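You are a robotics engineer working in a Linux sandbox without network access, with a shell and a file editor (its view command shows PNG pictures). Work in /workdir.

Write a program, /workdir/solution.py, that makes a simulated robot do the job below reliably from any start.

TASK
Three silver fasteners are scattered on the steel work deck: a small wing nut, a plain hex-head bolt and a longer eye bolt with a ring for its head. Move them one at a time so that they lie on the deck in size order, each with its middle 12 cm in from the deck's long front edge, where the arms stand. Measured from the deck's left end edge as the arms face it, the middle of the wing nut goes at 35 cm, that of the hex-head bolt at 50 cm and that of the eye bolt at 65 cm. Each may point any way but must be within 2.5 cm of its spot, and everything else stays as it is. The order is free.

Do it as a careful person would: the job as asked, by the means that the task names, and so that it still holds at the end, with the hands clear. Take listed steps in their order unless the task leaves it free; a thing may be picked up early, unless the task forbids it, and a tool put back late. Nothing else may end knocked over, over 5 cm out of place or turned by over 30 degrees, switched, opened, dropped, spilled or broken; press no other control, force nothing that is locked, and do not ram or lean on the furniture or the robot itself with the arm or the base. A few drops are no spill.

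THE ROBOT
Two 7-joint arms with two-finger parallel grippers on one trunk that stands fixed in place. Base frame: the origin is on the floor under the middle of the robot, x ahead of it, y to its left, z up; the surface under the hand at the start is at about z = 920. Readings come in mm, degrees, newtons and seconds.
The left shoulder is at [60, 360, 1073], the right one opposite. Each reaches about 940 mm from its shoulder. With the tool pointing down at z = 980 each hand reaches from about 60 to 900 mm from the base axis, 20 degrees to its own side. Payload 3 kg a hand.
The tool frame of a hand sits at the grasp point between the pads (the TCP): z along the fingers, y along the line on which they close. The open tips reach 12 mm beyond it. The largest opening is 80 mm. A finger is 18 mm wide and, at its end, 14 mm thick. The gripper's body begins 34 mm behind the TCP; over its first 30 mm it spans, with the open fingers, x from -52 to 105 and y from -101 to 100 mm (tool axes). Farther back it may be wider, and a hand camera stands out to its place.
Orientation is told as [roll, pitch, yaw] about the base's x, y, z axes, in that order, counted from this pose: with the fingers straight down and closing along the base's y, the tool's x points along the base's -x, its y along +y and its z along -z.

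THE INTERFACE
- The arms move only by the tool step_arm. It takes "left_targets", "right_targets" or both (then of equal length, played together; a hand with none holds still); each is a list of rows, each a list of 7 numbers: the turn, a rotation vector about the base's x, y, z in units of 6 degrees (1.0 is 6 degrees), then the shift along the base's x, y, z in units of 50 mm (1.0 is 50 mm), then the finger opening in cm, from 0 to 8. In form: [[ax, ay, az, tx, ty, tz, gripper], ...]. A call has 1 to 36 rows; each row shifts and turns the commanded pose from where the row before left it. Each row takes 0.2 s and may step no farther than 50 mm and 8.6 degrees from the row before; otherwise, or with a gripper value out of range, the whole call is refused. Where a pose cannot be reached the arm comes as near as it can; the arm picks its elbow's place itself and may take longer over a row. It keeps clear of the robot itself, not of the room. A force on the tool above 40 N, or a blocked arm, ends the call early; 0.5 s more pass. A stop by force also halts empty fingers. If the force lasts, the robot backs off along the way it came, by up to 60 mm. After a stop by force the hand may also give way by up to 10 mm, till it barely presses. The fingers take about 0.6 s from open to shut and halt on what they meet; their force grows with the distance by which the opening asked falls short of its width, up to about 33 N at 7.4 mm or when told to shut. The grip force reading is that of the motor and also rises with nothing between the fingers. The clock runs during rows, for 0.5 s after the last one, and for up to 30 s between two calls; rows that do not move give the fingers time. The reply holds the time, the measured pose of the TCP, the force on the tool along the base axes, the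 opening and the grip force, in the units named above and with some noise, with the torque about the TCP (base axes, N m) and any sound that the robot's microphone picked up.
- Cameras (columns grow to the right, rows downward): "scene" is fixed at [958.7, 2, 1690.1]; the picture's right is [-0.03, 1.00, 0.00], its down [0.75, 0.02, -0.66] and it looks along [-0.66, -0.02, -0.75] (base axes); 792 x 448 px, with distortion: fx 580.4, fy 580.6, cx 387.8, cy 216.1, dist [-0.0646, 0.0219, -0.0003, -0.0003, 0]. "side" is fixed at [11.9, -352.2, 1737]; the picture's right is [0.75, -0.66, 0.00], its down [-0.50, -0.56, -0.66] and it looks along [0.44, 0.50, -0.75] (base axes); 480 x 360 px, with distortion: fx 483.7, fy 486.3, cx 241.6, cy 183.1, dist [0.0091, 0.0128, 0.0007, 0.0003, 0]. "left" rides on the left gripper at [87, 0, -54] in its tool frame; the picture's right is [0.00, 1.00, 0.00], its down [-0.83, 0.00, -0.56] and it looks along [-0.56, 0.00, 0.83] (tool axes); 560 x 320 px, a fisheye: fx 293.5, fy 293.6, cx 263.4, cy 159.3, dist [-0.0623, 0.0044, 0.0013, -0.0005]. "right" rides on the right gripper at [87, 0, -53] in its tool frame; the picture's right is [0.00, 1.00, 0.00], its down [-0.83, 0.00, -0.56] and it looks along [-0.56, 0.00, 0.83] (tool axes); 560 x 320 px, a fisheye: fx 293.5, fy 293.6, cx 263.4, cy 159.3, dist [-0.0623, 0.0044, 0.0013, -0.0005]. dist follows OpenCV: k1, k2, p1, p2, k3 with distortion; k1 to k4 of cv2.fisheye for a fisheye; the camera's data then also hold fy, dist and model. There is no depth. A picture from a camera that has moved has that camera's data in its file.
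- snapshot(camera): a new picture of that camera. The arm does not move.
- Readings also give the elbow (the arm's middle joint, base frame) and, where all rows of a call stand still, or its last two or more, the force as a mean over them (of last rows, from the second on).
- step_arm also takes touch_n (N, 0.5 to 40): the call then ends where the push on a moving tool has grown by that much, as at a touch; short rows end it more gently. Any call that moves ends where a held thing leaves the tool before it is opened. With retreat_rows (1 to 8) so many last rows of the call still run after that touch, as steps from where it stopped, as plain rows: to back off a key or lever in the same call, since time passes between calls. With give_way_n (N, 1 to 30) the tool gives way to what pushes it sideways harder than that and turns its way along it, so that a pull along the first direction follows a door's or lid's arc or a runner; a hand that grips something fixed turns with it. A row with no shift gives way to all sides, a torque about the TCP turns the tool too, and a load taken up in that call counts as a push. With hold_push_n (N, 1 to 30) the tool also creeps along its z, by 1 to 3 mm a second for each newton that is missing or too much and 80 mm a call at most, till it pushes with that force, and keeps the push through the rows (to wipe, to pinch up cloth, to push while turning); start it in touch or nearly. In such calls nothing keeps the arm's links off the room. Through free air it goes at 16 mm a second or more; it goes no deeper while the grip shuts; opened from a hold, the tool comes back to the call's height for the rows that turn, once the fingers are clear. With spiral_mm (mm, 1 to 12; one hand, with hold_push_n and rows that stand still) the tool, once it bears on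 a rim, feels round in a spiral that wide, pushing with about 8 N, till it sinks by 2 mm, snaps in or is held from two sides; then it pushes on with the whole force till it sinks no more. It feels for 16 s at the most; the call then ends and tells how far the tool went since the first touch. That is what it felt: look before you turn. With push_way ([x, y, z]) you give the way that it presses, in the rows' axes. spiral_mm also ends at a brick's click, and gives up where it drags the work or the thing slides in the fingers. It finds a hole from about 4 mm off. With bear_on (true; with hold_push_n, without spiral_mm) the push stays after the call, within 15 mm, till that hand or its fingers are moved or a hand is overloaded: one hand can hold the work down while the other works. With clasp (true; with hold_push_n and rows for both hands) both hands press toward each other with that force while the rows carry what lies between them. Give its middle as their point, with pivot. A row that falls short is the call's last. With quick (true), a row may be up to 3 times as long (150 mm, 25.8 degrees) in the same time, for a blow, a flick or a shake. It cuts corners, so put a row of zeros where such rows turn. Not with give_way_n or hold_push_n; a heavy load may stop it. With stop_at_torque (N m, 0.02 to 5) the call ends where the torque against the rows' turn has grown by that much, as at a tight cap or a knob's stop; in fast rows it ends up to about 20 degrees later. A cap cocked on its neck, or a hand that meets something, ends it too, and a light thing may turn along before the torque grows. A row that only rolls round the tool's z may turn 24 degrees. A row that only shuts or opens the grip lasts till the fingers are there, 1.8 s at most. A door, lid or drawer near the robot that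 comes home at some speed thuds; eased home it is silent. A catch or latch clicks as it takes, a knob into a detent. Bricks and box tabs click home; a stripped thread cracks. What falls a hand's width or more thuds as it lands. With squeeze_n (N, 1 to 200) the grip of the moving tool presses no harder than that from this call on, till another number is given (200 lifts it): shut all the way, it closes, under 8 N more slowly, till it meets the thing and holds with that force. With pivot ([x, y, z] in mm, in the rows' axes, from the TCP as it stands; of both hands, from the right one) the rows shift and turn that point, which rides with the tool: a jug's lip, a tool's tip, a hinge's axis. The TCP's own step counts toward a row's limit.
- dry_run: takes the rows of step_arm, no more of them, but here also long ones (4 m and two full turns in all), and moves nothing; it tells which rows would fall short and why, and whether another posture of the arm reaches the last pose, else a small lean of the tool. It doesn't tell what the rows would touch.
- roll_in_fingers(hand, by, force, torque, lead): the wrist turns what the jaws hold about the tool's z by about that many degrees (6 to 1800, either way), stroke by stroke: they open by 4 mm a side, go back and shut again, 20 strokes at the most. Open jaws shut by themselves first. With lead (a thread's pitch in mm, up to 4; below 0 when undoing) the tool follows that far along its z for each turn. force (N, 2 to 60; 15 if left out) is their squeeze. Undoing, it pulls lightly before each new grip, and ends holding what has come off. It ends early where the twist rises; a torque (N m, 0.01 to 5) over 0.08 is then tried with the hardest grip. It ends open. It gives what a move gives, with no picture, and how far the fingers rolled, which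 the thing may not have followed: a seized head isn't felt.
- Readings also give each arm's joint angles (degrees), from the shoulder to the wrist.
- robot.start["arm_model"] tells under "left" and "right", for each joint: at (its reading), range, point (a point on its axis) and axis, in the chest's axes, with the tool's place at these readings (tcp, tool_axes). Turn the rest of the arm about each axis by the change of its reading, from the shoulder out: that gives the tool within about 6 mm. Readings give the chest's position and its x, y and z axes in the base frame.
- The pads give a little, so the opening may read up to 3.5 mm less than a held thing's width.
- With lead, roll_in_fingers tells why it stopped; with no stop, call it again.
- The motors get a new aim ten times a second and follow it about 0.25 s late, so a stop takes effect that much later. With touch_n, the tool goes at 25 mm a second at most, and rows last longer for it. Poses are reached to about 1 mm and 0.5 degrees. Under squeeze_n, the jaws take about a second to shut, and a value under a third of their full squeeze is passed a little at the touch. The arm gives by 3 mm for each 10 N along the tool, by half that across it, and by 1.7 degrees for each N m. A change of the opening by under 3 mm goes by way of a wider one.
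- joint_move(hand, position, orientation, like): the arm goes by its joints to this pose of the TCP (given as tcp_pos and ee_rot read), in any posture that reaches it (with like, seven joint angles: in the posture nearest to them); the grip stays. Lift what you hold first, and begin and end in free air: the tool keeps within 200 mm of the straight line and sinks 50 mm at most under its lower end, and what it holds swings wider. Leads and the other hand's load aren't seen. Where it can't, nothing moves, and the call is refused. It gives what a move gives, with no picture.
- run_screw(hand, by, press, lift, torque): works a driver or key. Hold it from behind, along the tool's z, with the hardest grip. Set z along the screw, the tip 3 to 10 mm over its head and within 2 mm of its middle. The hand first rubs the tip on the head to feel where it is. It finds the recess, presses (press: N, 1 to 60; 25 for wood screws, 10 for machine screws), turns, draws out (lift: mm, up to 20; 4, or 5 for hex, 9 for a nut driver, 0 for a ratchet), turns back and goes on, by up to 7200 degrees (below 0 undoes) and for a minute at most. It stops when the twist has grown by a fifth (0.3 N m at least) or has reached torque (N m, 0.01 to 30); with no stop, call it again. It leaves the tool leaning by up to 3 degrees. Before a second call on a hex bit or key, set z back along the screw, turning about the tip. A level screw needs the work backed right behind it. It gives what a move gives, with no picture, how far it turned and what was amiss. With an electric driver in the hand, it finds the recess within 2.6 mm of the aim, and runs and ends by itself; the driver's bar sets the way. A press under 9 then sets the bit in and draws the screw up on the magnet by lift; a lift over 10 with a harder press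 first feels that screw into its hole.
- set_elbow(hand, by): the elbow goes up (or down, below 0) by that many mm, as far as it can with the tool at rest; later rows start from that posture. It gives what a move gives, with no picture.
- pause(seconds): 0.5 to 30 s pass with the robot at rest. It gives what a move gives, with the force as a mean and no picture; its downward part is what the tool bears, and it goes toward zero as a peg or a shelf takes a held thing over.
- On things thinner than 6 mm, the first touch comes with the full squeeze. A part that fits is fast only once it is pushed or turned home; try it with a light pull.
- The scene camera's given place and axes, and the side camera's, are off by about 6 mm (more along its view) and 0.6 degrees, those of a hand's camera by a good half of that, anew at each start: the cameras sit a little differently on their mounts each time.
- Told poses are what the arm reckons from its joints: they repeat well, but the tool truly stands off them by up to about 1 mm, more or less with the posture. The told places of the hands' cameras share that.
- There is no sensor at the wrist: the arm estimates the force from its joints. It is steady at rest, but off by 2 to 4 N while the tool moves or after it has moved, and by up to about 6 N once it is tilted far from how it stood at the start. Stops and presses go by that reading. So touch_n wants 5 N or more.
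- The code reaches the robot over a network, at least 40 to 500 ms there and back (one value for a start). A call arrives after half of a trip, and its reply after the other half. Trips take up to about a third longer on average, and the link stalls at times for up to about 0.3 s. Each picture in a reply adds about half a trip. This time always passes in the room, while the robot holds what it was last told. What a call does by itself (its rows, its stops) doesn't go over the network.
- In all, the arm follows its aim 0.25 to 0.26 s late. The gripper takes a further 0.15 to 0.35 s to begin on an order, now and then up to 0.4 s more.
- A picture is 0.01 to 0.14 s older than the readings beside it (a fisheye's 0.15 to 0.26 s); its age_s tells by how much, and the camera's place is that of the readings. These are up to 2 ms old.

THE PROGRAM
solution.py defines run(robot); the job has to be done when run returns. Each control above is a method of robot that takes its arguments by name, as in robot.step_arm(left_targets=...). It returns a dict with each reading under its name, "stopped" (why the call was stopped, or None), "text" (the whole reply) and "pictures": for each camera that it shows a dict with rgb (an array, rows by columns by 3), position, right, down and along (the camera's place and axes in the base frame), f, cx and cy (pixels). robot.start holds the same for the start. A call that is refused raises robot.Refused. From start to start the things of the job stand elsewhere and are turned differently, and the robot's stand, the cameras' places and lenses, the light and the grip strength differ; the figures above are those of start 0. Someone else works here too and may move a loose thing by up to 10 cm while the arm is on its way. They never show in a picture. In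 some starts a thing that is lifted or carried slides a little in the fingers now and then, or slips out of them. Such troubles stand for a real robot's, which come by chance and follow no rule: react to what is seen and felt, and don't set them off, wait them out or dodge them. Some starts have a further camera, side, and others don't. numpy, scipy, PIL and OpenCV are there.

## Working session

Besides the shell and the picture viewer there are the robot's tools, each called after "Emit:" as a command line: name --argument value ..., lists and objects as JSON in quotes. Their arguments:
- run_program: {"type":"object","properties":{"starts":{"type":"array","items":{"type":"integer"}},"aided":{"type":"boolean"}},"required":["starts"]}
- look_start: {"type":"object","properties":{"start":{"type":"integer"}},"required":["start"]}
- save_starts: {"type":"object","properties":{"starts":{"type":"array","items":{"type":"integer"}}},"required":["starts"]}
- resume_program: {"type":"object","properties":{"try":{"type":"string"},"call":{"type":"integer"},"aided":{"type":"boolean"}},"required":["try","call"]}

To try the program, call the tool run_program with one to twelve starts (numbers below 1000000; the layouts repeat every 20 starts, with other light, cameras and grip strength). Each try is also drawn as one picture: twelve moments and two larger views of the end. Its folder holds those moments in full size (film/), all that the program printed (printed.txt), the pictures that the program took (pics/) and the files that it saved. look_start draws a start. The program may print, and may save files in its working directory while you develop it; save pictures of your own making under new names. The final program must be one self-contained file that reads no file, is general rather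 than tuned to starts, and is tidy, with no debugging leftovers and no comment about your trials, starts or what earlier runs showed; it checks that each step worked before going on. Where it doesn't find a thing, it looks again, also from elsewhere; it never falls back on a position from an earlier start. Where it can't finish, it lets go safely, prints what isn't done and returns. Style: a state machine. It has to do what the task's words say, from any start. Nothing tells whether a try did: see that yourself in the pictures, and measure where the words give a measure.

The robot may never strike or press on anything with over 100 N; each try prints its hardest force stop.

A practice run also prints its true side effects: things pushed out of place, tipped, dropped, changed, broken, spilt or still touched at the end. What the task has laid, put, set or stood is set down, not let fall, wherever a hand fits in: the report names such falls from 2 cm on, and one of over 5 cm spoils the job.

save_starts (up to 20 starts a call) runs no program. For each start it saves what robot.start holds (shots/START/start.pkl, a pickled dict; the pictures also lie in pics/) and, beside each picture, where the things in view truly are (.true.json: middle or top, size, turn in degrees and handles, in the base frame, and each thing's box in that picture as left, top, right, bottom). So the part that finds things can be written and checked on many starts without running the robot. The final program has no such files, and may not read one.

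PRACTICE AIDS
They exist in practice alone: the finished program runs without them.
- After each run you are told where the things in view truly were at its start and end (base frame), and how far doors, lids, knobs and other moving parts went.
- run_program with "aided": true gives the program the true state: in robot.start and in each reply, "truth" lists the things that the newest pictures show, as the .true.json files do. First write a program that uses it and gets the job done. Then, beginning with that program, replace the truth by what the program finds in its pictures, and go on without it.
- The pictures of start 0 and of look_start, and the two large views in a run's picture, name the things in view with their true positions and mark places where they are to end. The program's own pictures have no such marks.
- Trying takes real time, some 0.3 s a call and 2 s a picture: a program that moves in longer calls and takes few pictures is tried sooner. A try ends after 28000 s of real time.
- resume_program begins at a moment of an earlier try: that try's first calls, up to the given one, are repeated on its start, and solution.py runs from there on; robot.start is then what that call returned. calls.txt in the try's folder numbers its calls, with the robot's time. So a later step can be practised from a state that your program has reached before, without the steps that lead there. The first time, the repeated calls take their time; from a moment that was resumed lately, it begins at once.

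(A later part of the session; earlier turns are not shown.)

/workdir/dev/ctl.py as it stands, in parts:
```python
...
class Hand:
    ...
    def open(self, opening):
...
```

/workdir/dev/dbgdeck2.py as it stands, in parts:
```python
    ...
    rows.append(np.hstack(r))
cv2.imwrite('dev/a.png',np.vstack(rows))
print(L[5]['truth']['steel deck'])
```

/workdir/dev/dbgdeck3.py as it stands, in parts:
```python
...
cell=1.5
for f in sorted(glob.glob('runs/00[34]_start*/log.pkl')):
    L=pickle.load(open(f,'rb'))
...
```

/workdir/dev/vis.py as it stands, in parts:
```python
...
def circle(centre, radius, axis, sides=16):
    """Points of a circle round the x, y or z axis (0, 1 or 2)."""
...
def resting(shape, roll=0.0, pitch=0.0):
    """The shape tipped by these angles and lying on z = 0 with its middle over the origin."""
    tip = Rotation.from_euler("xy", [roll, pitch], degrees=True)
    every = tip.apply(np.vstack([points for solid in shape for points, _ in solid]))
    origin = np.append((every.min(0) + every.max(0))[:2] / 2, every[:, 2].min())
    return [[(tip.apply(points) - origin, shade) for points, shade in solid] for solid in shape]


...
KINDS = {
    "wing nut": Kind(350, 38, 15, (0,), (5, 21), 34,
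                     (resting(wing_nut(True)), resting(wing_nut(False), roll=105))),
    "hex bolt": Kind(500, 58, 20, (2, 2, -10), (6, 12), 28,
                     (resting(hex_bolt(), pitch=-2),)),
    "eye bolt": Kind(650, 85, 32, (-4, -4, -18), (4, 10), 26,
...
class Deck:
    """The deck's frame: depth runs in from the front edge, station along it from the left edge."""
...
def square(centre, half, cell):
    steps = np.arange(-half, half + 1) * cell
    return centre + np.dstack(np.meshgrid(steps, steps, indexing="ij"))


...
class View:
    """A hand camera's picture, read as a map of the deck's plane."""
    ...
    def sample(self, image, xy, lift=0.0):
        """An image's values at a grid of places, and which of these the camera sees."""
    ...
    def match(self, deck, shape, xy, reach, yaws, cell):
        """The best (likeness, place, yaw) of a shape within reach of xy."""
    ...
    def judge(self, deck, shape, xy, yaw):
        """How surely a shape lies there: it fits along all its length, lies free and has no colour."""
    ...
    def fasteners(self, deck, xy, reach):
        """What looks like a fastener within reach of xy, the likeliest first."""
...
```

Emit:
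run_program --starts '[22,23,25,26,27,28,29,30,32,33,34,35]'

```text
start 22: the program ran to its end; ended at 193 s after 103 calls; force stops 0; side effects: none; picture: runs/006_start22/film.png
truly, at the start (base frame, mm): wing nut middle [440.0, -129.0, 930.0], turned -90.0 degrees; steel deck top [720.0, -150.0, 920.0], turned -90.0 degrees; bolt middle [523.0, 297.0, 929.0], turned -90.0 degrees; eye bolt middle [412.0, 137.0, 924.0], turned -90.0 degrees; aluminium offcut middle [665.0, -150.0, 923.0], turned -110.0 degrees; wire brush middle [690.0, 350.0, 940.0], turned -82.0 degrees; aluminium offcut middle [715.0, -160.0, 923.0], turned -85.0 degrees; aluminium offcut middle [675.0, -235.0, 923.0], turned -60.0 degrees; aluminium test panel middle [740.0, 40.0, 931.0], turned -87.0 degrees; gas nozzle middle [791.0, -211.0, 932.0], turned -132.0 degrees; scouring pad middle [810.0, 340.0, 925.0], turned -78.0 degrees; pliers middle [672.0, -372.0, 928.0], turned -85.0 degrees; sponge middle [880.0, 460.0, 936.0]
truly, at the end (base frame, mm): wing nut middle [485.0, 252.0, 930.0], turned -91.0 degrees; steel deck top [720.0, -150.0, 920.0], turned -90.0 degrees; bolt middle [483.0, 104.0, 929.0], turned -72.0 degrees; eye bolt middle [485.0, -42.0, 924.0], turned -88.0 degrees; pliers middle [672.0, -372.0, 928.0], turned -85.0 degrees; wire brush middle [690.0, 350.0, 940.0], turned -82.0 degrees
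truly, parts that move: torch trigger slides from 0 (shut) to 5 (open) mm: -0 at the start, -0 to -0 on the way, -0 at the end
The eye bolt slipped out of the fingers.
Done: the wing nut lies 122 mm from the front edge and 349 mm from the left edge.
Done: the hex bolt lies 122 mm from the front edge and 498 mm from the left edge.
Done: the eye bolt lies 119 mm from the front edge and 650 mm from the left edge.

start 23: the program ran to its end; ended at 175 s after 87 calls; force stops 0; side effects: none; picture: runs/006_start23/film.png
truly, at the start (base frame, mm): wing nut middle [423.0, -117.0, 930.0], turned -90.0 degrees; steel deck top [720.0, -150.0, 920.0], turned -90.0 degrees; bolt middle [540.0, 286.0, 929.0], turned -90.0 degrees; eye bolt middle [575.0, 111.0, 924.0], turned -90.0 degrees; aluminium offcut middle [665.0, -150.0, 923.0], turned -110.0 degrees; aluminium offcut middle [715.0, -160.0, 923.0], turned -85.0 degrees; aluminium offcut middle [675.0, -235.0, 923.0], turned -60.0 degrees; gas nozzle middle [791.0, -212.0, 932.0], turned -132.0 degrees; pliers middle [672.0, -372.0, 928.0], turned -85.0 degrees; aluminium test panel middle [740.0, 40.0, 931.0], turned -87.0 degrees; wire brush middle [690.0, 350.0, 940.0], turned -82.0 degrees; torch trigger middle [813.0, -369.0, 935.0], slid to -0.0 (shut 0.0, open 5.0); welding torch middle [804.0, -347.0, 933.0], turned -132.0 degrees; nozzle reamer middle [964.0, -184.0, 929.0], turned -86.0 degrees
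truly, at the end (base frame, mm): wing nut middle [487.0, 249.0, 930.0], turned -87.0 degrees; steel deck top [720.0, -150.0, 920.0], turned -90.0 degrees; bolt middle [485.0, 101.0, 929.0], turned -91.0 degrees; eye bolt middle [485.0, -50.0, 924.0], turned -90.0 degrees; pliers middle [672.0, -372.0, 928.0], turned -85.0 degrees; wire brush middle [690.0, 350.0, 940.0], turned -82.0 degrees
truly, parts that move: torch trigger slides from 0 (shut) to 5 (open) mm: -0 at the start, -0 to -0 on the way, -0 at the end; spray bottle trigger turns from 0 (shut) to 20 (open) degrees: -0 at the start, -0 to -0 on the way, -0 at the end
Done: the wing nut lies 120 mm from the front edge and 351 mm from the left edge.
Done: the hex bolt lies 119 mm from the front edge and 499 mm from the left edge.
Done: the eye bolt lies 119 mm from the front edge and 657 mm from the left edge.

start 25: the program ran to its end; ended at 179 s after 88 calls; force stops 0; side effects: none; picture: runs/006_start25/film.png
truly, at the start (base frame, mm): wing nut middle [487.0, -163.0, 930.0], turned -90.0 degrees; steel deck top [670.0, -200.0, 920.0], turned -90.0 degrees; bolt middle [477.0, 194.0, 929.0], turned -90.0 degrees; eye bolt middle [548.0, 107.0, 924.0], turned -90.0 degrees; aluminium offcut middle [615.0, -200.0, 923.0], turned -110.0 degrees; aluminium offcut middle [625.0, -285.0, 923.0], turned -60.0 degrees; aluminium offcut middle [665.0, -210.0, 923.0], turned -85.0 degrees; wire brush middle [640.0, 300.0, 940.0], turned -82.0 degrees; gas nozzle middle [741.0, -262.0, 932.0], turned -132.0 degrees; pliers middle [622.0, -422.0, 928.0], turned -85.0 degrees; aluminium test panel middle [690.0, -10.0, 931.0], turned -87.0 degrees; scouring pad middle [760.0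, 290.0, 925.0], turned -78.0 degrees; torch trigger middle [763.0, -419.0, 935.0], slid to -0.0 (shut 0.0, open 5.0); welding torch middle [754.0, -397.0, 933.0], turned -132.0 degrees; sponge middle [830.0, 410.0, 936.0]
truly, at the end (base frame, mm): wing nut middle [441.0, 199.0, 930.0], turned -90.0 degrees; steel deck top [670.0, -200.0, 920.0], turned -90.0 degrees; bolt middle [441.0, 54.0, 929.0], turned -92.0 degrees; eye bolt middle [441.0, -97.0, 924.0], turned -90.0 degrees; pliers middle [622.0, -422.0, 928.0], turned -85.0 degrees; aluminium offcut middle [625.0, -285.0, 923.0], turned -60.0 degrees; wire brush middle [640.0, 300.0, 940.0], turned -82.0 degrees
truly, parts that move: torch trigger slides from 0 (shut) to 5 (open) mm: -0 at the start, -0 to -0 on the way, -0 at the end
Done: the wing nut lies 121 mm from the front edge and 352 mm from the left edge.
Done: the hex bolt lies 122 mm from the front edge and 500 mm from the left edge.
Done: the eye bolt lies 120 mm from the front edge and 646 mm from the left edge.

start 26: the program ran to its end; ended at 229 s after 124 calls; force stops 0; side effects: none; picture: runs/006_start26/film.png
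truly, at the start (base frame, mm): wing nut middle [530.0, -138.0, 930.0], turned -90.0 degrees; steel deck top [720.0, -250.0, 920.0], turned -90.0 degrees; bolt middle [501.0, 221.0, 929.0], turned -90.0 degrees; eye bolt middle [539.0, 15.0, 924.0], turned -90.0 degrees; wire brush middle [690.0, 250.0, 940.0], turned -82.0 degrees; scouring pad middle [810.0, 240.0, 925.0], turned -78.0 degrees; aluminium offcut middle [665.0, -250.0, 923.0], turned -110.0 degrees; sponge middle [880.0, 360.0, 936.0]; aluminium offcut middle [675.0, -335.0, 923.0], turned -60.0 degrees; aluminium offcut middle [715.0, -260.0, 923.0], turned -85.0 degrees; pliers middle [672.0, -472.0, 928.0], turned -85.0 degrees; aluminium test panel middle [740.0, -60.0, 931.0], turned -87.0 degrees; gas nozzle middle [791.0, -312.0, 932.0], turned -132.0 degrees
truly, at the end (base frame, mm): wing nut middle [491.0, 156.0, 930.0], turned -88.0 degrees; steel deck top [720.0, -250.0, 920.0], turned -90.0 degrees; bolt middle [490.0, 8.0, 928.0], turned -92.0 degrees; eye bolt middle [489.0, -145.0, 924.0], turned -90.0 degrees; pliers middle [672.0, -472.0, 928.0], turned -85.0 degrees; aluminium offcut middle [675.0, -335.0, 923.0], turned -60.0 degrees
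truly, parts that move: torch trigger slides from 0 (shut) to 5 (open) mm: -0 at the start, -0 to -0 on the way, -0 at the end
The hex bolt slipped out of the fingers.
The hex bolt slipped out of the fingers.
The hex bolt slipped out of the fingers.
Done: the wing nut lies 125 mm from the front edge and 351 mm from the left edge.
Done: the hex bolt lies 124 mm from the front edge and 500 mm from the left edge.
Done: the eye bolt lies 118 mm from the front edge and 651 mm from the left edge.

start 27: the program ran to its end; ended at 169 s after 90 calls; force stops 0; side effects: none; picture: runs/006_start27/film.png
truly, at the start (base frame, mm): wing nut middle [557.0, -22.0, 930.0], turned -90.0 degrees; steel deck top [720.0, -150.0, 920.0], turned -90.0 degrees; bolt middle [551.0, 198.0, 929.0], turned -90.0 degrees; eye bolt middle [618.0, 106.0, 924.0], turned -90.0 degrees; wire brush middle [690.0, 350.0, 940.0], turned -82.0 degrees; aluminium offcut middle [665.0, -150.0, 923.0], turned -110.0 degrees; aluminium offcut middle [675.0, -235.0, 923.0], turned -60.0 degrees; aluminium offcut middle [715.0, -160.0, 923.0], turned -85.0 degrees; aluminium test panel middle [740.0, 40.0, 931.0], turned -87.0 degrees; scouring pad middle [810.0, 340.0, 925.0], turned -78.0 degrees; pliers middle [672.0, -372.0, 928.0], turned -85.0 degrees; gas nozzle middle [791.0, -212.0, 932.0], turned -132.0 degrees; sponge middle [880.0, 460.0, 936.0]
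truly, at the end (base frame, mm): wing nut middle [487.0, 243.0, 930.0], turned -94.0 degrees; steel deck top [720.0, -150.0, 920.0], turned -90.0 degrees; bolt middle [486.0, 96.0, 929.0], turned -111.0 degrees; eye bolt middle [487.0, -53.0, 924.0], turned -90.0 degrees; pliers middle [672.0, -372.0, 928.0], turned -85.0 degrees; wire brush middle [690.0, 350.0, 940.0], turned -82.0 degrees
truly, parts that move: torch trigger slides from 0 (shut) to 5 (open) mm: -0 at the start, -0 to -0 on the way, -0 at the end
Done: the wing nut lies 122 mm from the front edge and 351 mm from the left edge.
Done: the hex bolt lies 121 mm from the front edge and 501 mm from the left edge.
Done: the eye bolt lies 121 mm from the front edge and 656 mm from the left edge.

start 28: the program ran to its end; ended at 165 s after 87 calls; force stops 0; side effects: none; picture: runs/006_start28/film.png
truly, at the start (base frame, mm): wing nut middle [527.0, -313.0, 930.0], turned -90.0 degrees; steel deck top [770.0, -200.0, 920.0], turned -90.0 degrees; bolt middle [657.0, 84.0, 929.0], turned -90.0 degrees; eye bolt middle [640.0, -46.0, 924.0], turned -90.0 degrees; aluminium offcut middle [725.0, -285.0, 923.0], turned -60.0 degrees; pliers middle [722.0, -422.0, 928.0], turned -85.0 degrees; aluminium offcut middle [715.0, -200.0, 923.0], turned -110.0 degrees; aluminium offcut middle [765.0, -210.0, 923.0], turned -85.0 degrees; wire brush middle [740.0, 300.0, 940.0], turned -82.0 degrees; gas nozzle middle [841.0, -262.0, 932.0], turned -132.0 degrees; torch trigger middle [863.0, -419.0, 935.0], slid to -0.0 (shut 0.0, open 5.0); welding torch middle [854.0, -397.0, 933.0], turned -132.0 degrees; aluminium test panel middle [790.0, -10.0, 931.0], turned -87.0 degrees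; scouring pad middle [860.0, 290.0, 925.0], turned -78.0 degrees; nozzle reamer middle [1014.0, -234.0, 929.0], turned -86.0 degrees
truly, at the end (base frame, mm): wing nut middle [538.0, 204.0, 930.0], turned -90.0 degrees; steel deck top [770.0, -200.0, 920.0], turned -90.0 degrees; bolt middle [537.0, 48.0, 929.0], turned -91.0 degrees; eye bolt middle [537.0, -96.0, 924.0], turned -90.0 degrees; pliers middle [722.0, -422.0, 928.0], turned -85.0 degrees
truly, parts that move: torch trigger slides from 0 (shut) to 5 (open) mm: -0 at the start, -0 to -0 on the way, -0 at the end
Done: the wing nut lies 120 mm from the front edge and 343 mm from the left edge.
Done: the hex bolt lies 119 mm from the front edge and 501 mm from the left edge.
Done: the eye bolt lies 125 mm from the front edge and 648 mm from the left edge.

start 29: the program ran to its end; ended at 237 s after 122 calls; force stops 0; side effects: none; picture: runs/006_start29/film.png
truly, at the start (base frame, mm): wing nut middle [479.0, -126.0, 930.0], turned -90.0 degrees; steel deck top [770.0, -250.0, 920.0], turned -90.0 degrees; bolt middle [557.0, 248.0, 929.0], turned -90.0 degrees; eye bolt middle [672.0, 84.0, 924.0], turned -90.0 degrees; wire brush middle [740.0, 250.0, 940.0], turned -82.0 degrees; scouring pad middle [860.0, 240.0, 925.0], turned -78.0 degrees; aluminium offcut middle [715.0, -250.0, 923.0], turned -110.0 degrees; sponge middle [930.0, 360.0, 936.0]; aluminium offcut middle [725.0, -335.0, 923.0], turned -60.0 degrees; aluminium offcut middle [765.0, -260.0, 923.0], turned -85.0 degrees; aluminium test panel middle [790.0, -60.0, 931.0], turned -87.0 degrees
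truly, at the end (base frame, mm): wing nut middle [535.0, 145.0, 930.0], turned -87.0 degrees; steel deck top [770.0, -250.0, 920.0], turned -90.0 degrees; bolt middle [534.0, -6.0, 929.0], turned -89.0 degrees; eye bolt middle [535.0, -154.0, 924.0], turned -90.0 degrees; pliers middle [722.0, -472.0, 928.0], turned -85.0 degrees
truly, parts that move: spray bottle trigger turns from 0 (shut) to 20 (open) degrees: -0 at the start, -0 to -0 on the way, -0 at the end
The hex bolt slipped out of the fingers.
The hex bolt slipped out of the fingers.
The hex bolt slipped out of the fingers.
Done: the wing nut lies 116 mm from the front edge and 349 mm from the left edge.
Done: the hex bolt lies 120 mm from the front edge and 507 mm from the left edge.
Done: the eye bolt lies 120 mm from the front edge and 655 mm from the left edge.

start 30: the program ran to its end; ended at 163 s after 83 calls; force stops 0; side effects: none; picture: runs/006_start30/film.png
truly, at the start (base frame, mm): wing nut middle [411.0, -75.0, 930.0], turned -90.0 degrees; steel deck top [720.0, -150.0, 920.0], turned -90.0 degrees; bolt middle [417.0, 212.0, 929.0], turned -90.0 degrees; eye bolt middle [603.0, 103.0, 924.0], turned -90.0 degrees; aluminium offcut middle [665.0, -150.0, 923.0], turned -110.0 degrees; aluminium offcut middle [715.0, -160.0, 923.0], turned -85.0 degrees; aluminium offcut middle [675.0, -235.0, 923.0], turned -60.0 degrees; gas nozzle middle [791.0, -211.0, 932.0], turned -132.0 degrees; aluminium test panel middle [740.0, 40.0, 931.0], turned -87.0 degrees; wire brush middle [690.0, 350.0, 940.0], turned -82.0 degrees; pliers middle [672.0, -372.0, 928.0], turned -85.0 degrees; torch trigger middle [813.0, -369.0, 935.0], slid to -0.0 (shut 0.0,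 open 5.0); nozzle reamer middle [964.0, -184.0, 929.0], turned -86.0 degrees; welding torch middle [804.0, -346.0, 933.0], turned -132.0 degrees; aluminium test panel middle [950.0, 60.0, 931.0], turned -94.0 degrees; scouring pad middle [810.0, 340.0, 925.0], turned -78.0 degrees
truly, at the end (base frame, mm): wing nut middle [488.0, 243.0, 930.0], turned -90.0 degrees; steel deck top [720.0, -150.0, 920.0], turned -90.0 degrees; bolt middle [489.0, 95.0, 929.0], turned -89.0 degrees; eye bolt middle [489.0, -53.0, 924.0], turned -90.0 degrees; pliers middle [672.0, -372.0, 928.0], turned -85.0 degrees; wire brush middle [690.0, 350.0, 940.0], turned -82.0 degrees
truly, parts that move: torch trigger slides from 0 (shut) to 5 (open) mm: -0 at the start, -0 to -0 on the way, -0 at the end; spray bottle trigger turns from 0 (shut) to 20 (open) degrees: -0 at the start, -0 to -0 on the way, -0 at the end
Done: the wing nut lies 119 mm from the front edge and 352 mm from the left edge.
Done: the hex bolt lies 120 mm from the front edge and 502 mm from the left edge.
Done: the eye bolt lies 122 mm from the front edge and 652 mm from the left edge.

start 32: the program ran to its end; ended at 195 s after 100 calls; force stops 0; side effects: none; picture: runs/006_start32/film.png
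truly, at the start (base frame, mm): wing nut middle [478.0, -234.0, 930.0], turned -90.0 degrees; steel deck top [720.0, -200.0, 920.0], turned -90.0 degrees; bolt middle [525.0, 231.0, 929.0], turned -90.0 degrees; eye bolt middle [519.0, -44.0, 924.0], turned -90.0 degrees; aluminium offcut middle [665.0, -200.0, 923.0], turned -110.0 degrees; aluminium offcut middle [675.0, -285.0, 923.0], turned -60.0 degrees; aluminium offcut middle [715.0, -210.0, 923.0], turned -85.0 degrees; pliers middle [672.0, -422.0, 928.0], turned -85.0 degrees; wire brush middle [690.0, 300.0, 940.0], turned -82.0 degrees; gas nozzle middle [791.0, -262.0, 932.0], turned -132.0 degrees; aluminium test panel middle [740.0, -10.0, 931.0], turned -87.0 degrees; torch trigger middle [813.0, -419.0, 935.0], slid to -0.0 (shut 0.0, open 5.0); welding torch middle [804.0, -397.0, 933.0], turned -132.0 degrees
truly, at the end (base frame, mm): wing nut middle [488.0, 206.0, 930.0], turned -90.0 degrees; steel deck top [720.0, -200.0, 920.0], turned -90.0 degrees; bolt middle [487.0, 55.0, 929.0], turned -91.0 degrees; eye bolt middle [488.0, -95.0, 924.0], turned -90.0 degrees; pliers middle [672.0, -422.0, 928.0], turned -85.0 degrees; aluminium offcut middle [675.0, -285.0, 923.0], turned -60.0 degrees
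truly, parts that move: torch trigger slides from 0 (shut) to 5 (open) mm: -0 at the start, -0 to -0 on the way, -0 at the end
The eye bolt slipped out of the fingers.
Done: the wing nut lies 124 mm from the front edge and 348 mm from the left edge.
Done: the hex bolt lies 124 mm from the front edge and 500 mm from the left edge.
Done: the eye bolt lies 122 mm from the front edge and 650 mm from the left edge.

start 33: the program ran to its end; ended at 244 s after 133 calls; force stops 0; side effects: none; picture: runs/006_start33/film.png
truly, at the start (base frame, mm): wing nut middle [475.0, -171.0, 930.0], turned -90.0 degrees; steel deck top [720.0, -150.0, 920.0], turned -90.0 degrees; bolt middle [395.0, 150.0, 929.0], turned -90.0 degrees; eye bolt middle [404.0, 27.0, 924.0], turned -90.0 degrees; wire brush middle [690.0, 350.0, 940.0], turned -82.0 degrees; scouring pad middle [810.0, 340.0, 925.0], turned -78.0 degrees; aluminium offcut middle [665.0, -150.0, 923.0], turned -110.0 degrees; aluminium offcut middle [675.0, -235.0, 923.0], turned -60.0 degrees; aluminium offcut middle [715.0, -160.0, 923.0], turned -85.0 degrees; aluminium test panel middle [740.0, 40.0, 931.0], turned -87.0 degrees; sponge middle [880.0, 460.0, 936.0]; gas nozzle middle [791.0, -212.0, 932.0], turned -132.0 degrees; pliers middle [672.0, -372.0, 928.0], turned -85.0 degrees; spray bottle middle [1000.0, 270.0, 1055.0], turned 70.0 degrees
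truly, at the end (base frame, mm): wing nut middle [480.0, 254.0, 925.0], turned -127.0 degrees; steel deck top [720.0, -150.0, 920.0], turned -90.0 degrees; bolt middle [484.0, 102.0, 926.0], turned -121.0 degrees; eye bolt middle [488.0, -46.0, 924.0], turned -90.0 degrees; pliers middle [672.0, -372.0, 928.0], turned -85.0 degrees; wire brush middle [690.0, 350.0, 940.0], turned -82.0 degrees
truly, parts that move: torch trigger slides from 0 (shut) to 5 (open) mm: -0 at the start, -0 to -0 on the way, -0 at the end
The wing nut slipped out of the fingers.
The wing nut slipped out of the fingers.
The hex bolt slipped out of the fingers.
Done: the wing nut lies 120 mm from the front edge and 349 mm from the left edge.
Done: the hex bolt lies 121 mm from the front edge and 501 mm from the left edge.
Done: the eye bolt lies 122 mm from the front edge and 649 mm from the left edge.

start 34: the program ran to its end; ended at 173 s after 92 calls; force stops 0; side effects: none; picture: runs/006_start34/film.png
truly, at the start (base frame, mm): wing nut middle [412.0, -191.0, 930.0], turned -90.0 degrees; steel deck top [720.0, -200.0, 920.0], turned -90.0 degrees; bolt middle [528.0, 218.0, 929.0], turned -90.0 degrees; eye bolt middle [612.0, -36.0, 924.0], turned -90.0 degrees; aluminium offcut middle [665.0, -200.0, 923.0], turned -110.0 degrees; aluminium offcut middle [675.0, -285.0, 923.0], turned -60.0 degrees; aluminium offcut middle [715.0, -210.0, 923.0], turned -85.0 degrees; wire brush middle [690.0, 300.0, 940.0], turned -82.0 degrees; pliers middle [672.0, -422.0, 928.0], turned -85.0 degrees; gas nozzle middle [791.0, -262.0, 932.0], turned -132.0 degrees; aluminium test panel middle [740.0, -10.0, 931.0], turned -87.0 degrees; torch trigger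 middle [813.0, -419.0, 935.0], slid to -0.0 (shut 0.0, open 5.0); scouring pad middle [810.0, 290.0, 925.0], turned -78.0 degrees; welding torch middle [804.0, -397.0, 933.0], turned -132.0 degrees
truly, at the end (base frame, mm): wing nut middle [485.0, 187.0, 930.0], turned -90.0 degrees; steel deck top [720.0, -200.0, 920.0], turned -90.0 degrees; bolt middle [487.0, 39.0, 929.0], turned -76.0 degrees; eye bolt middle [484.0, -99.0, 924.0], turned -90.0 degrees; pliers middle [672.0, -422.0, 928.0], turned -85.0 degrees; aluminium offcut middle [675.0, -285.0, 923.0], turned -60.0 degrees
truly, parts that move: torch trigger slides from 0 (shut) to 5 (open) mm: -0 at the start, -0 to -0 on the way, -0 at the end
Done: the wing nut lies 116 mm from the front edge and 351 mm from the left edge.
Done: the hex bolt lies 119 mm from the front edge and 503 mm from the left edge.
Done: the eye bolt lies 123 mm from the front edge and 648 mm from the left edge.

start 35: the program ran to its end; ended at 156 s after 85 calls; force stops 0; side effects: none; picture: runs/006_start35/film.png
truly, at the start (base frame, mm): wing nut middle [375.0, -223.0, 930.0], turned -90.0 degrees; steel deck top [670.0, -200.0, 920.0], turned -90.0 degrees; bolt middle [361.0, 131.0, 929.0], turned -90.0 degrees; eye bolt middle [507.0, -46.0, 924.0], turned -90.0 degrees; wire brush middle [640.0, 300.0, 940.0], turned -82.0 degrees; aluminium offcut middle [625.0, -285.0, 923.0], turned -60.0 degrees; aluminium offcut middle [615.0, -200.0, 923.0], turned -110.0 degrees; pliers middle [622.0, -422.0, 928.0], turned -85.0 degrees; aluminium offcut middle [665.0, -210.0, 923.0], turned -85.0 degrees; scouring pad middle [760.0, 290.0, 925.0], turned -78.0 degrees; gas nozzle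 middle [741.0, -261.0, 932.0], turned -132.0 degrees; spray bottle trigger middle [937.0, 186.0, 1145.0], turned to -0.0 degrees (shut 0.0, open 20.0); sponge middle [830.0, 410.0, 936.0]; torch trigger middle [763.0, -419.0, 935.0], slid to -0.0 (shut 0.0, open 5.0); aluminium test panel middle [690.0, -10.0, 931.0], turned -87.0 degrees; spray bottle middle [950.0, 220.0, 1055.0], turned 70.0 degrees
truly, at the end (base frame, mm): wing nut middle [438.0, 206.0, 930.0], turned -84.0 degrees; steel deck top [670.0, -200.0, 920.0], turned -90.0 degrees; bolt middle [438.0, 56.0, 929.0], turned -89.0 degrees; eye bolt middle [439.0, -95.0, 924.0], turned -90.0 degrees; pliers middle [622.0, -422.0, 928.0], turned -85.0 degrees; aluminium offcut middle [625.0, -285.0, 923.0], turned -60.0 degrees; wire brush middle [640.0, 300.0, 940.0], turned -82.0 degrees
truly, parts that move: spray bottle trigger turns from 0 (shut) to 20 (open) degrees: -0 at the start, -0 to -0 on the way, -0 at the end; torch trigger slides from 0 (shut) to 5 (open) mm: -0 at the start, -0 to -0 on the way, -0 at the end
Done: the wing nut lies 119 mm from the front edge and 348 mm from the left edge.
Done: the hex bolt lies 120 mm from the front edge and 499 mm from the left edge.
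Done: the eye bolt lies 121 mm from the front edge and 650 mm from the left edge.
```

```bash
cd /workdir && cat > dev/stats.py <<'E'
import sys,glob,re,ast,numpy as np,collections
T=collections.defaultdict(list);F=collections.defaultdict(list);W=collections.defaultdict(list);Z=[];odd=[]
for f in sorted(sum((glob.glob(p+'/trace.txt') for p in sys.argv[1:]),[])):
    st=None; n=f.split('/')[1]; cnt=collections.Counter()
    lines=open(f).read().split('\n')
    for i,l in enumerate(lines):
        if l.startswith('=='):
            m=re.match(r'== (\w+) (.*) (left|right) t',l); st,name=m.group(1),m.group(2); cnt[st]+=1
            if st=='carry': W[name].append(float(re.search(r' w (\S+)',lines[i-1]).group(1)))
        elif l.startswith('   pic'):
            k=int(l.split()[1]); S=ast.literal_eval(l[l.index('['):])
            if st in('aim','set_down'):
                own=[s for s in S if s[0]==name]
                T[name].append((own[0][3] if own else 0,n,k))
                for s in own[1:]: F[name].append((s[3],n,k))
            elif st=='verify': T[S[0][0] if S else 'none'].append((S[0][3] if S else 0,n,k))
        elif 'touch_n' in l and 'stopped' in l and st=='grasp':
            Z.append(float(re.search(r'\} \[\s*\S+\s+\S+\s+([\d.]+)',l).group(1)))
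        elif 'stopped' in l and 'touch_n' not in l: odd.append((n,st,l[l.index('stopped'):][:80]))
    print(n,dict(cnt).get('survey'),'surveys',cnt['aim'],'aims',cnt['grasp'],'grasps',cnt['set_down'],'sets',cnt['slipped'],'slips',cnt['recover'],'rec |',re.sub(r'np.float64|array|Deck|\s+',' ',lines[-2])[:70])
for k,v in T.items(): v.sort(); print('TRUE',k,len(v),'med',v[len(v)//2][0],v[:5])
for k,v in F.items(): v.sort(); print('FALSE',k,v[::-1][:4])
for k,v in W.items(): print('width',k,sorted(set(np.round(v,1).tolist())))
print('touch',min(Z),max(Z)); print(odd[:6])
E
python dev/stats.py 'runs/00[56]_*'
```

```text
005_start20 4 surveys 6 aims 5 grasps 3 sets 2 slips 0 rec | deck  (corner= ([365.427243 , 551.47778067]), yaw= (-0.200000000000000
005_start21 2 surveys 4 aims 4 grasps 3 sets 1 slips 0 rec | deck  (corner= ([321.18274857, 553.13223286]), yaw= (-0.20000000000000
005_start24 1 surveys 3 aims 3 grasps 3 sets 0 slips 0 rec | deck  (corner= ([415.25, 493.5 ]), yaw= (-2.220446049250313e-16)) 919.
005_start31 1 surveys 3 aims 3 grasps 3 sets 0 slips 0 rec | deck  (corner= ([414.5 , 552.75]), yaw= (-2.220446049250313e-16)) 919.
006_start22 2 surveys 4 aims 4 grasps 3 sets 1 slips 0 rec | deck  (corner= ([365. , 604.5]), yaw= (-2.220446049250313e-16)) 920.1
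006_start23 1 surveys 3 aims 3 grasps 3 sets 0 slips 0 rec | deck  (corner= ([367.86048849, 603.96960685]), yaw= (-0.20000000000000
006_start25 1 surveys 3 aims 3 grasps 3 sets 0 slips 0 rec | deck  (corner= ([318.83429624, 549.36628631]), yaw= (0.199999999999999
006_start26 4 surveys 6 aims 6 grasps 3 sets 3 slips 0 rec | deck  (corner= ([371.27274512, 507.20710635]), yaw= (-0.20000000000000
006_start27 2 surveys 4 aims 3 grasps 3 sets 0 slips 0 rec | deck  (corner= ([368.59477599, 599.46701628]), yaw= (-0.20000000000000
006_start28 1 surveys 3 aims 3 grasps 3 sets 0 slips 0 rec | deck  (corner= ([417.5, 549. ]), yaw= (-2.220446049250313e-16)) 919.6
006_start29 4 surveys 6 aims 6 grasps 3 sets 3 slips 0 rec | deck  (corner= ([413.75, 498. ]), yaw= (-2.220446049250313e-16)) 919.9
006_start30 1 surveys 3 aims 3 grasps 3 sets 0 slips 0 rec | deck  (corner= ([368. , 597.75]), yaw= (-2.220446049250313e-16)) 919.7
006_start32 2 surveys 4 aims 4 grasps 3 sets 1 slips 0 rec | deck  (corner= ([369.19292809, 555.96466331]), yaw= (-0.20000000000000
006_start33 4 surveys 6 aims 6 grasps 3 sets 3 slips 0 rec | deck  (corner= ([362.30754842, 601.7940286 ]), yaw= (0.399999999999999
006_start34 2 surveys 4 aims 3 grasps 3 sets 0 slips 0 rec | deck  (corner= ([368.07383539, 546.44369719]), yaw= (-0.40000000000000
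006_start35 1 surveys 3 aims 3 grasps 3 sets 0 slips 0 rec | deck  (corner= ([316.57122001, 553.1084095 ]), yaw= (0.199999999999999
TRUE wing nut 68 med 0.61 [(0.41, '005_start21', 11), (0.47, '006_start28', 12), (0.47, '006_start33', 21), (0.48, '005_start24', 18), (0.49, '006_start33', 17)]
TRUE hex bolt 91 med 0.72 [(0, '006_start27', 9), (0, '006_start34', 10), (0.31, '005_start20', 13), (0.49, '005_start20', 12), (0.5, '006_start33', 23)]
TRUE eye bolt 68 med 0.83 [(0.62, '006_start33', 14), (0.68, '006_start22', 20), (0.69, '006_start33', 13), (0.71, '006_start32', 16), (0.72, '006_start26', 18)]
FALSE hex bolt [(0.4, '006_start28', 9), (0.35, '006_start28', 9), (0.35, '005_start20', 25), (0.35, '005_start20', 18)]
FALSE eye bolt [(0.32, '006_start27', 12), (0.31, '006_start25', 15), (0.31, '005_start31', 17), (0.3, '006_start25', 16)]
FALSE wing nut [(0.3, '006_start27', 18)]
width wing nut [11.7, 11.8, 11.9, 12.0, 12.1, 12.2, 13.3, 13.4]
width eye bolt [6.2, 6.3, 6.4, 6.5, 6.6]
width hex bolt [8.3, 8.4, 8.5, 8.6, 8.7, 8.8]
touch 931.6 933.2
[('006_start22', 'carry', 'stopped in row 9 (left hand): the held thing left the tool; the commanded pose i'), ('006_start26', 'carry', 'stopped in row 8 (left hand): the held thing left the tool; the commanded pose i'), ('006_start29', 'carry', 'stopped in row 9 (left hand): the held thing left the tool; the commanded pose i'), ('006_start33', 'carry', 'stopped in row 15 (left hand): the held thing left the tool; the commanded pose '), ('006_start33', 'carry', 'stopped in row 8 (left hand): the held thing left the tool; the commanded pose i'), ('006_start33', 'carry', 'stopped in row 6 (left hand): the held thing left the tool; the commanded pose i')]
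```

```bash
cd /workdir && cat > dev/pv.py <<'E'
import sys,pickle; sys.path.insert(0,'dev')
from vis import *
# args: run:idx ... -> rectified crops with best sighting drawn
out=[]
for a in sys.argv[1:]:
    r,k=a.split(':'); e=pickle.load(open(f'runs/{r}/pics.pkl','rb'))[int(k)]
    V=View(e['pic'],e['height']); D=Deck(*e['deck'])
    S=V.fasteners(D,e['xy'],e['reach'])
    c=S[0].xy if S and S[0].score>0.25 else e['xy']
    g=square(c,150,0.4)[::-1,::-1]
    im=np.dstack([V.sample(e['pic']['rgb'][...,i].copy(),g,6)[0] for i in (2,1,0)]).copy()
    cv2.putText(im,a[4:]+' '+' '.join('%s %.2f'%(s.name[:3],s.score) for s in S[:2]),(3,14),0,0.45,(0,0,255),1)
    out.append(im)
while len(out)%4: out.append(out[0]*0)
cv2.imwrite('dev/a.png',np.vstack([np.hstack(out[i:i+4]) for i in range(0,len(out),4)]))
E
python dev/pv.py 005_start21:11 006_start28:12 006_start33:21 005_start24:18 006_start27:9 006_start34:10 005_start20:13 005_start20:12 006_start33:23 006_start33:14 006_start28:9 006_start33:17; grep -A12 "== aim hex" runs/005_start20/trace.txt | head -30 | cut -c1-170
```

```text
== aim hex bolt left t 80.5
   play 6 {} [ 393.4   65.1 1030.1] [ -0.1   0.  -89.9] F [0.9, 1.0, -0.6] w 27.9 
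   pic 12 [('hex bolt', [395.0, 65.0], 90, 0.49), ('wing nut', [383.0, 70.0], 280, 0.29)]
   play 3 {} [394.1  66.6 984.7] [ -0.1  -0.1 -89.9] F [1.1, 0.4, 1.3] w 27.9 
   pic 13 [('hex bolt', [371.0, 121.0], 90, 0.31)]
   play 3 {} [ 394.8   66.6 1030.2] [ -0.1  -0.1 -89.9] F [1.3, 1.0, -1.4] w 27.9 
== choose hex bolt left t 86.9
== survey hex bolt left t 86.9
   play 13 {} [ 402.5   66.9 1171. ] [ 0.3  4.8 -0.1] F [1.5, 1.5, -1.0] w 27.9 
   pic 14 [('eye bolt', [579.0, -21.0], 88, 0.79), ('hex bolt', [412.0, 14.0], 88, 0.72), ('wing nut', [479.0, 195.0], 92, 0.61)]
== choose hex bolt left t 90.1
   play 13 {} [ 379.4  520.7 1149.1] [-0.3  0.2 -0.1] F [0.8, 0.0, -0.7] w 27.9 
== aim eye bolt right t 94.8
--
== aim hex bolt left t 126.1
   play 14 {} [ 412.1   15.8 1028.8] [ -0.3   0.3 -91.9] F [0.4, 2.0, -0.5] w 27.9 
   pic 18 [('hex bolt', [415.0, 15.0], 88, 0.73), ('hex bolt', [372.0, 70.0], 270, 0.35), ('hex bolt', [371.0, -26.0], 272, 0.3)]
   play 3 {} [415.1  17.6 985.3] [  0.3  -0.3 -92.1] F [1.9, 2.0, 0.7] w 27.9 
   pic 19 [('hex bolt', [416.0, 16.0], 88, 0.69), ('hex bolt', [372.0, 23.0], 272, 0.33), ('hex bolt', [373.0, 75.0], 272, 0.28)]
== grasp hex bolt left t 132.2
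   play 2 {} [416.4  18.3 985.7] [ -0.2  -0.2 -92.1] F [1.4, 1.8, -0.1] w 27.9 
   play 26 {'touch_n': 6} [416.7  17.6 932.5] [ -0.2  -0.2 -92.1] F [0.4, 2.0, 0.0] w 27.7 stopped in row 24 (left hand): the force on the tool changed by as much as was 
   play 1 {} [416.7  17.7 933.6] [ -0.2  -0.2 -92.1] F [0.2, 2.4, -1.2] w 27.9 
   play 1 {} [416.7  17.7 933.6] [ -0.2  -0.2 -92.1] F [0.2, 2.3, -1.1] w 8.5 
   play 4 {} [416.1  18.1 967.9] [ -0.2  -0.2 -92.1] F [1.1, 2.2, -2.2] w 8.5 
== carry hex bolt left t 143.3
   play 5 {} [484.6  53.3 968.9] [  0.3   0.1 -92.1] F [-0.1, 0.0, 0.0] w 0.0 
--
== aim hex bolt left t 154.2
   play 16 {} [ 519.1   42.7 1030.2] [ 3.000e-01  1.000e-01 -1.143e+02] F [0.7, 0.8, 0.4] w 28.1 
```

View /workdir/dev/a.png

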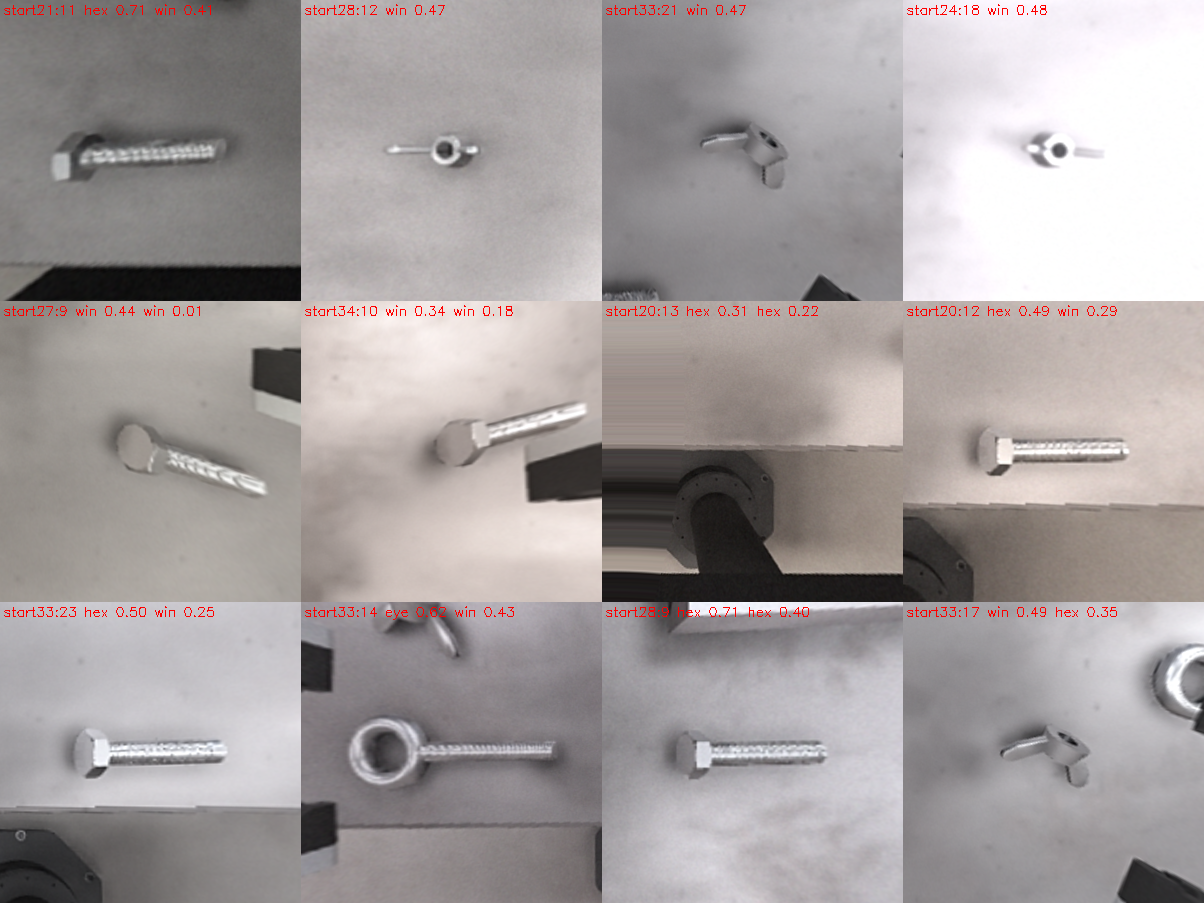

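```bash
cd /workdir && cat > dev/fitnut.py <<'E'
import sys,pickle,glob,re,ast; sys.path.insert(0,'dev')
from vis import *
cv2.setNumThreads(1)
UP=[];SIDE=[]
K=KINDS['wing nut']
for f in sorted(glob.glob('runs/00[56]_*')):
    P=pickle.load(open(f+'/pics.pkl','rb'))
    for l in open(f+'/trace.txt'):
        if l.startswith('   pic'):
            k=int(l.split()[1]); S=[s for s in ast.literal_eval(l[l.index('['):]) if s[0]=='wing nut' and s[3]>0.4]
            if S and not (f.endswith('27') and k==9):
                e=P[k]; V=View(e['pic'],e['height']); D=Deck(*e['deck']); xy=np.array(S[0][1]); yaw=S[0][2]
                sc=[V.judge(D,sh,*V.match(D,sh,xy,3,yaw+np.arange(-2,3,2),V.FINE)[1:]) for sh in K.shapes]
                (UP if sc[0]>sc[1] else SIDE).append((V,D,xy,yaw))
for f in sorted(glob.glob('runs/00[34]_start*/log.pkl')):
    L=pickle.load(open(f,'rb')); d=L[5]['truth']['steel deck']['top']; D=Deck(np.array([d[0]-350,d[1]+750]),0.)
    for e in L:
        t=e['truth'].get('wing nut')
        if t and t.get('tilt',0)>20 and e['tag'] in('near wing nut','hover wing nut','low wing nut','after wing nut','survey'):
            V=View(e['pic'],920.); p=np.array(t['centre'][:2])
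            s,xy,yaw=V.match(D,K.shapes[1],p,10,range(0,360,6),V.FINE)
            if V.judge(D,K.shapes[1],xy,yaw)>0.3: SIDE.append((V,D,xy,yaw)); print(round(t['tilt']),end=' ')
print(len(UP),len(SIDE))
pickle.dump((UP,SIDE),open('/tmp/nut.pkl','wb'))
E
python dev/fitnut.py; cat > dev/fitnut2.py <<'E'
import sys,pickle; sys.path.insert(0,'dev')
from vis import *
cv2.setNumThreads(1)
UP,SIDE=pickle.load(open('/tmp/nut.pkl','rb'))
mode=sys.argv[1]
P=dict(rb=7.5,rt=6,h=10,hole=3.5,th=1.5,z0=4,x1=17.5,z1=12,x2=19,z2=16,x3=17,z3=19,x4=13,z4=17.5,ws=0.6,hs=0.6,ts=1.5,os=0.4,roll=105)
ST=dict(rb=.6,rt=.6,h=1,hole=.4,th=.4,z0=2,x1=1.5,z1=2,x2=1,z2=1.5,x3=1.5,z3=1.5,x4=1.5,z4=1.5,ws=.15,hs=.15,ts=.2,os=.12,roll=8)
if mode=='side': P['hs']=1.4; P['ts']=0.6
def shape(p):
    o=[(p['rt']-.5,p['z0']),(p['x1'],p['z1']),(p['x2'],p['z2']),(p['x3'],p['z3']),(p['x4'],p['z4']),(p['rt']-.5,p['h'])]
    wings=[[(np.array([(s*x,y,z) for x,z in o for y in(-p['th'],p['th'])]),p['ws'])] for s in(-1,1)]
    top=circle((0,0,p['h']),p['rt'],2); base=circle((0,0,0),p['rb'],2)
    hub=[(np.vstack([base,top]),p['hs'])]
    if mode=='up': hub+=[(top,p['ts']),(circle((0,0,p['h']),p['hole'],2),p['os'])]
    return resting([hub]+wings,roll=0 if mode=='up' else p['roll'])
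S=UP[::2] if mode=='up' else SIDE
def sc(p,S=S):
    sh=shape(p); return np.array([V.judge(D,sh,*V.match(D,sh,xy,3,yaw+np.array([-3,0,3]),V.FINE)[1:]) for V,D,xy,yaw in S])
def obj(p):
    s=np.sort(sc(p)); return (s.mean()+s[:len(s)//4].mean())/2
best=obj(P); print(mode,best)
for rnd in range(3):
    for k in P:
        if (mode=='up' and k=='roll') or (mode=='side' and k in('hole','ts','os')): continue
        for sg in(1,-1):
            ok=False
            for _ in range(4):
                q=dict(P); q[k]+=sg*ST[k]
                if k in('ws','hs','ts','os') and not 0.15<q[k]<1.95: break
                o=obj(q)
                if o>best+0.002: P,best,ok=q,o,True
                else: break
            if ok: break
    print(mode,round(best,3),{k:round(v,2) for k,v in P.items()},flush=True)
print(mode,np.round(np.percentile(sc(P,UP if mode=='up' else SIDE),[0,5,25,50,75]),2))
E
(python dev/fitnut2.py up > /tmp/up.txt & python dev/fitnut2.py side > /tmp/side.txt; wait); cat /tmp/up.txt /tmp/side.txt
```

```text
114 114 114 114 90 90 90 90 90 90 90 90 114 114 114 114 114 114 114 114 114 114 114 114 100 38
up 0.5372977998356024
up 0.626 {'rb': 6.9, 'rt': 6, 'h': 9, 'hole': 4.3, 'th': 0.7, 'z0': 6, 'x1': 16.0, 'z1': 12, 'x2': 18, 'z2': 16, 'x3': 15.5, 'z3': 19, 'x4': 13, 'z4': 17.5, 'ws': 0.75, 'hs': 0.6, 'ts': 1.5, 'os': 0.4, 'roll': 105}
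up 0.636 {'rb': 6.9, 'rt': 6, 'h': 9, 'hole': 3.9, 'th': 1.1, 'z0': 6, 'x1': 16.0, 'z1': 12, 'x2': 18, 'z2': 16, 'x3': 15.5, 'z3': 19, 'x4': 13, 'z4': 17.5, 'ws': 0.75, 'hs': 0.6, 'ts': 1.5, 'os': 0.4, 'roll': 105}
up 0.636 {'rb': 6.9, 'rt': 6, 'h': 9, 'hole': 3.9, 'th': 1.1, 'z0': 6, 'x1': 16.0, 'z1': 12, 'x2': 18, 'z2': 16, 'x3': 15.5, 'z3': 19, 'x4': 13, 'z4': 17.5, 'ws': 0.75, 'hs': 0.6, 'ts': 1.5, 'os': 0.4, 'roll': 105}
up [0.41 0.59 0.67 0.71 0.75]
side 0.49943177615515666
side 0.525 {'rb': 7.5, 'rt': 6, 'h': 10, 'hole': 3.5, 'th': 1.1, 'z0': 2, 'x1': 16.0, 'z1': 12, 'x2': 19, 'z2': 16, 'x3': 17, 'z3': 19, 'x4': 13, 'z4': 17.5, 'ws': 0.6, 'hs': 1.25, 'ts': 0.6, 'os': 0.4, 'roll': 113}
side 0.542 {'rb': 7.5, 'rt': 6, 'h': 9, 'hole': 3.5, 'th': 1.1, 'z0': 2, 'x1': 16.0, 'z1': 12, 'x2': 19, 'z2': 17.5, 'x3': 17, 'z3': 19, 'x4': 13, 'z4': 17.5, 'ws': 0.6, 'hs': 1.25, 'ts': 0.6, 'os': 0.4, 'roll': 113}
side 0.542 {'rb': 7.5, 'rt': 6, 'h': 9, 'hole': 3.5, 'th': 1.1, 'z0': 2, 'x1': 16.0, 'z1': 12, 'x2': 19, 'z2': 17.5, 'x3': 17, 'z3': 19, 'x4': 13, 'z4': 17.5, 'ws': 0.6, 'hs': 1.25, 'ts': 0.6, 'os': 0.4, 'roll': 113}
side [0.47 0.49 0.54 0.58 0.6 ]
```

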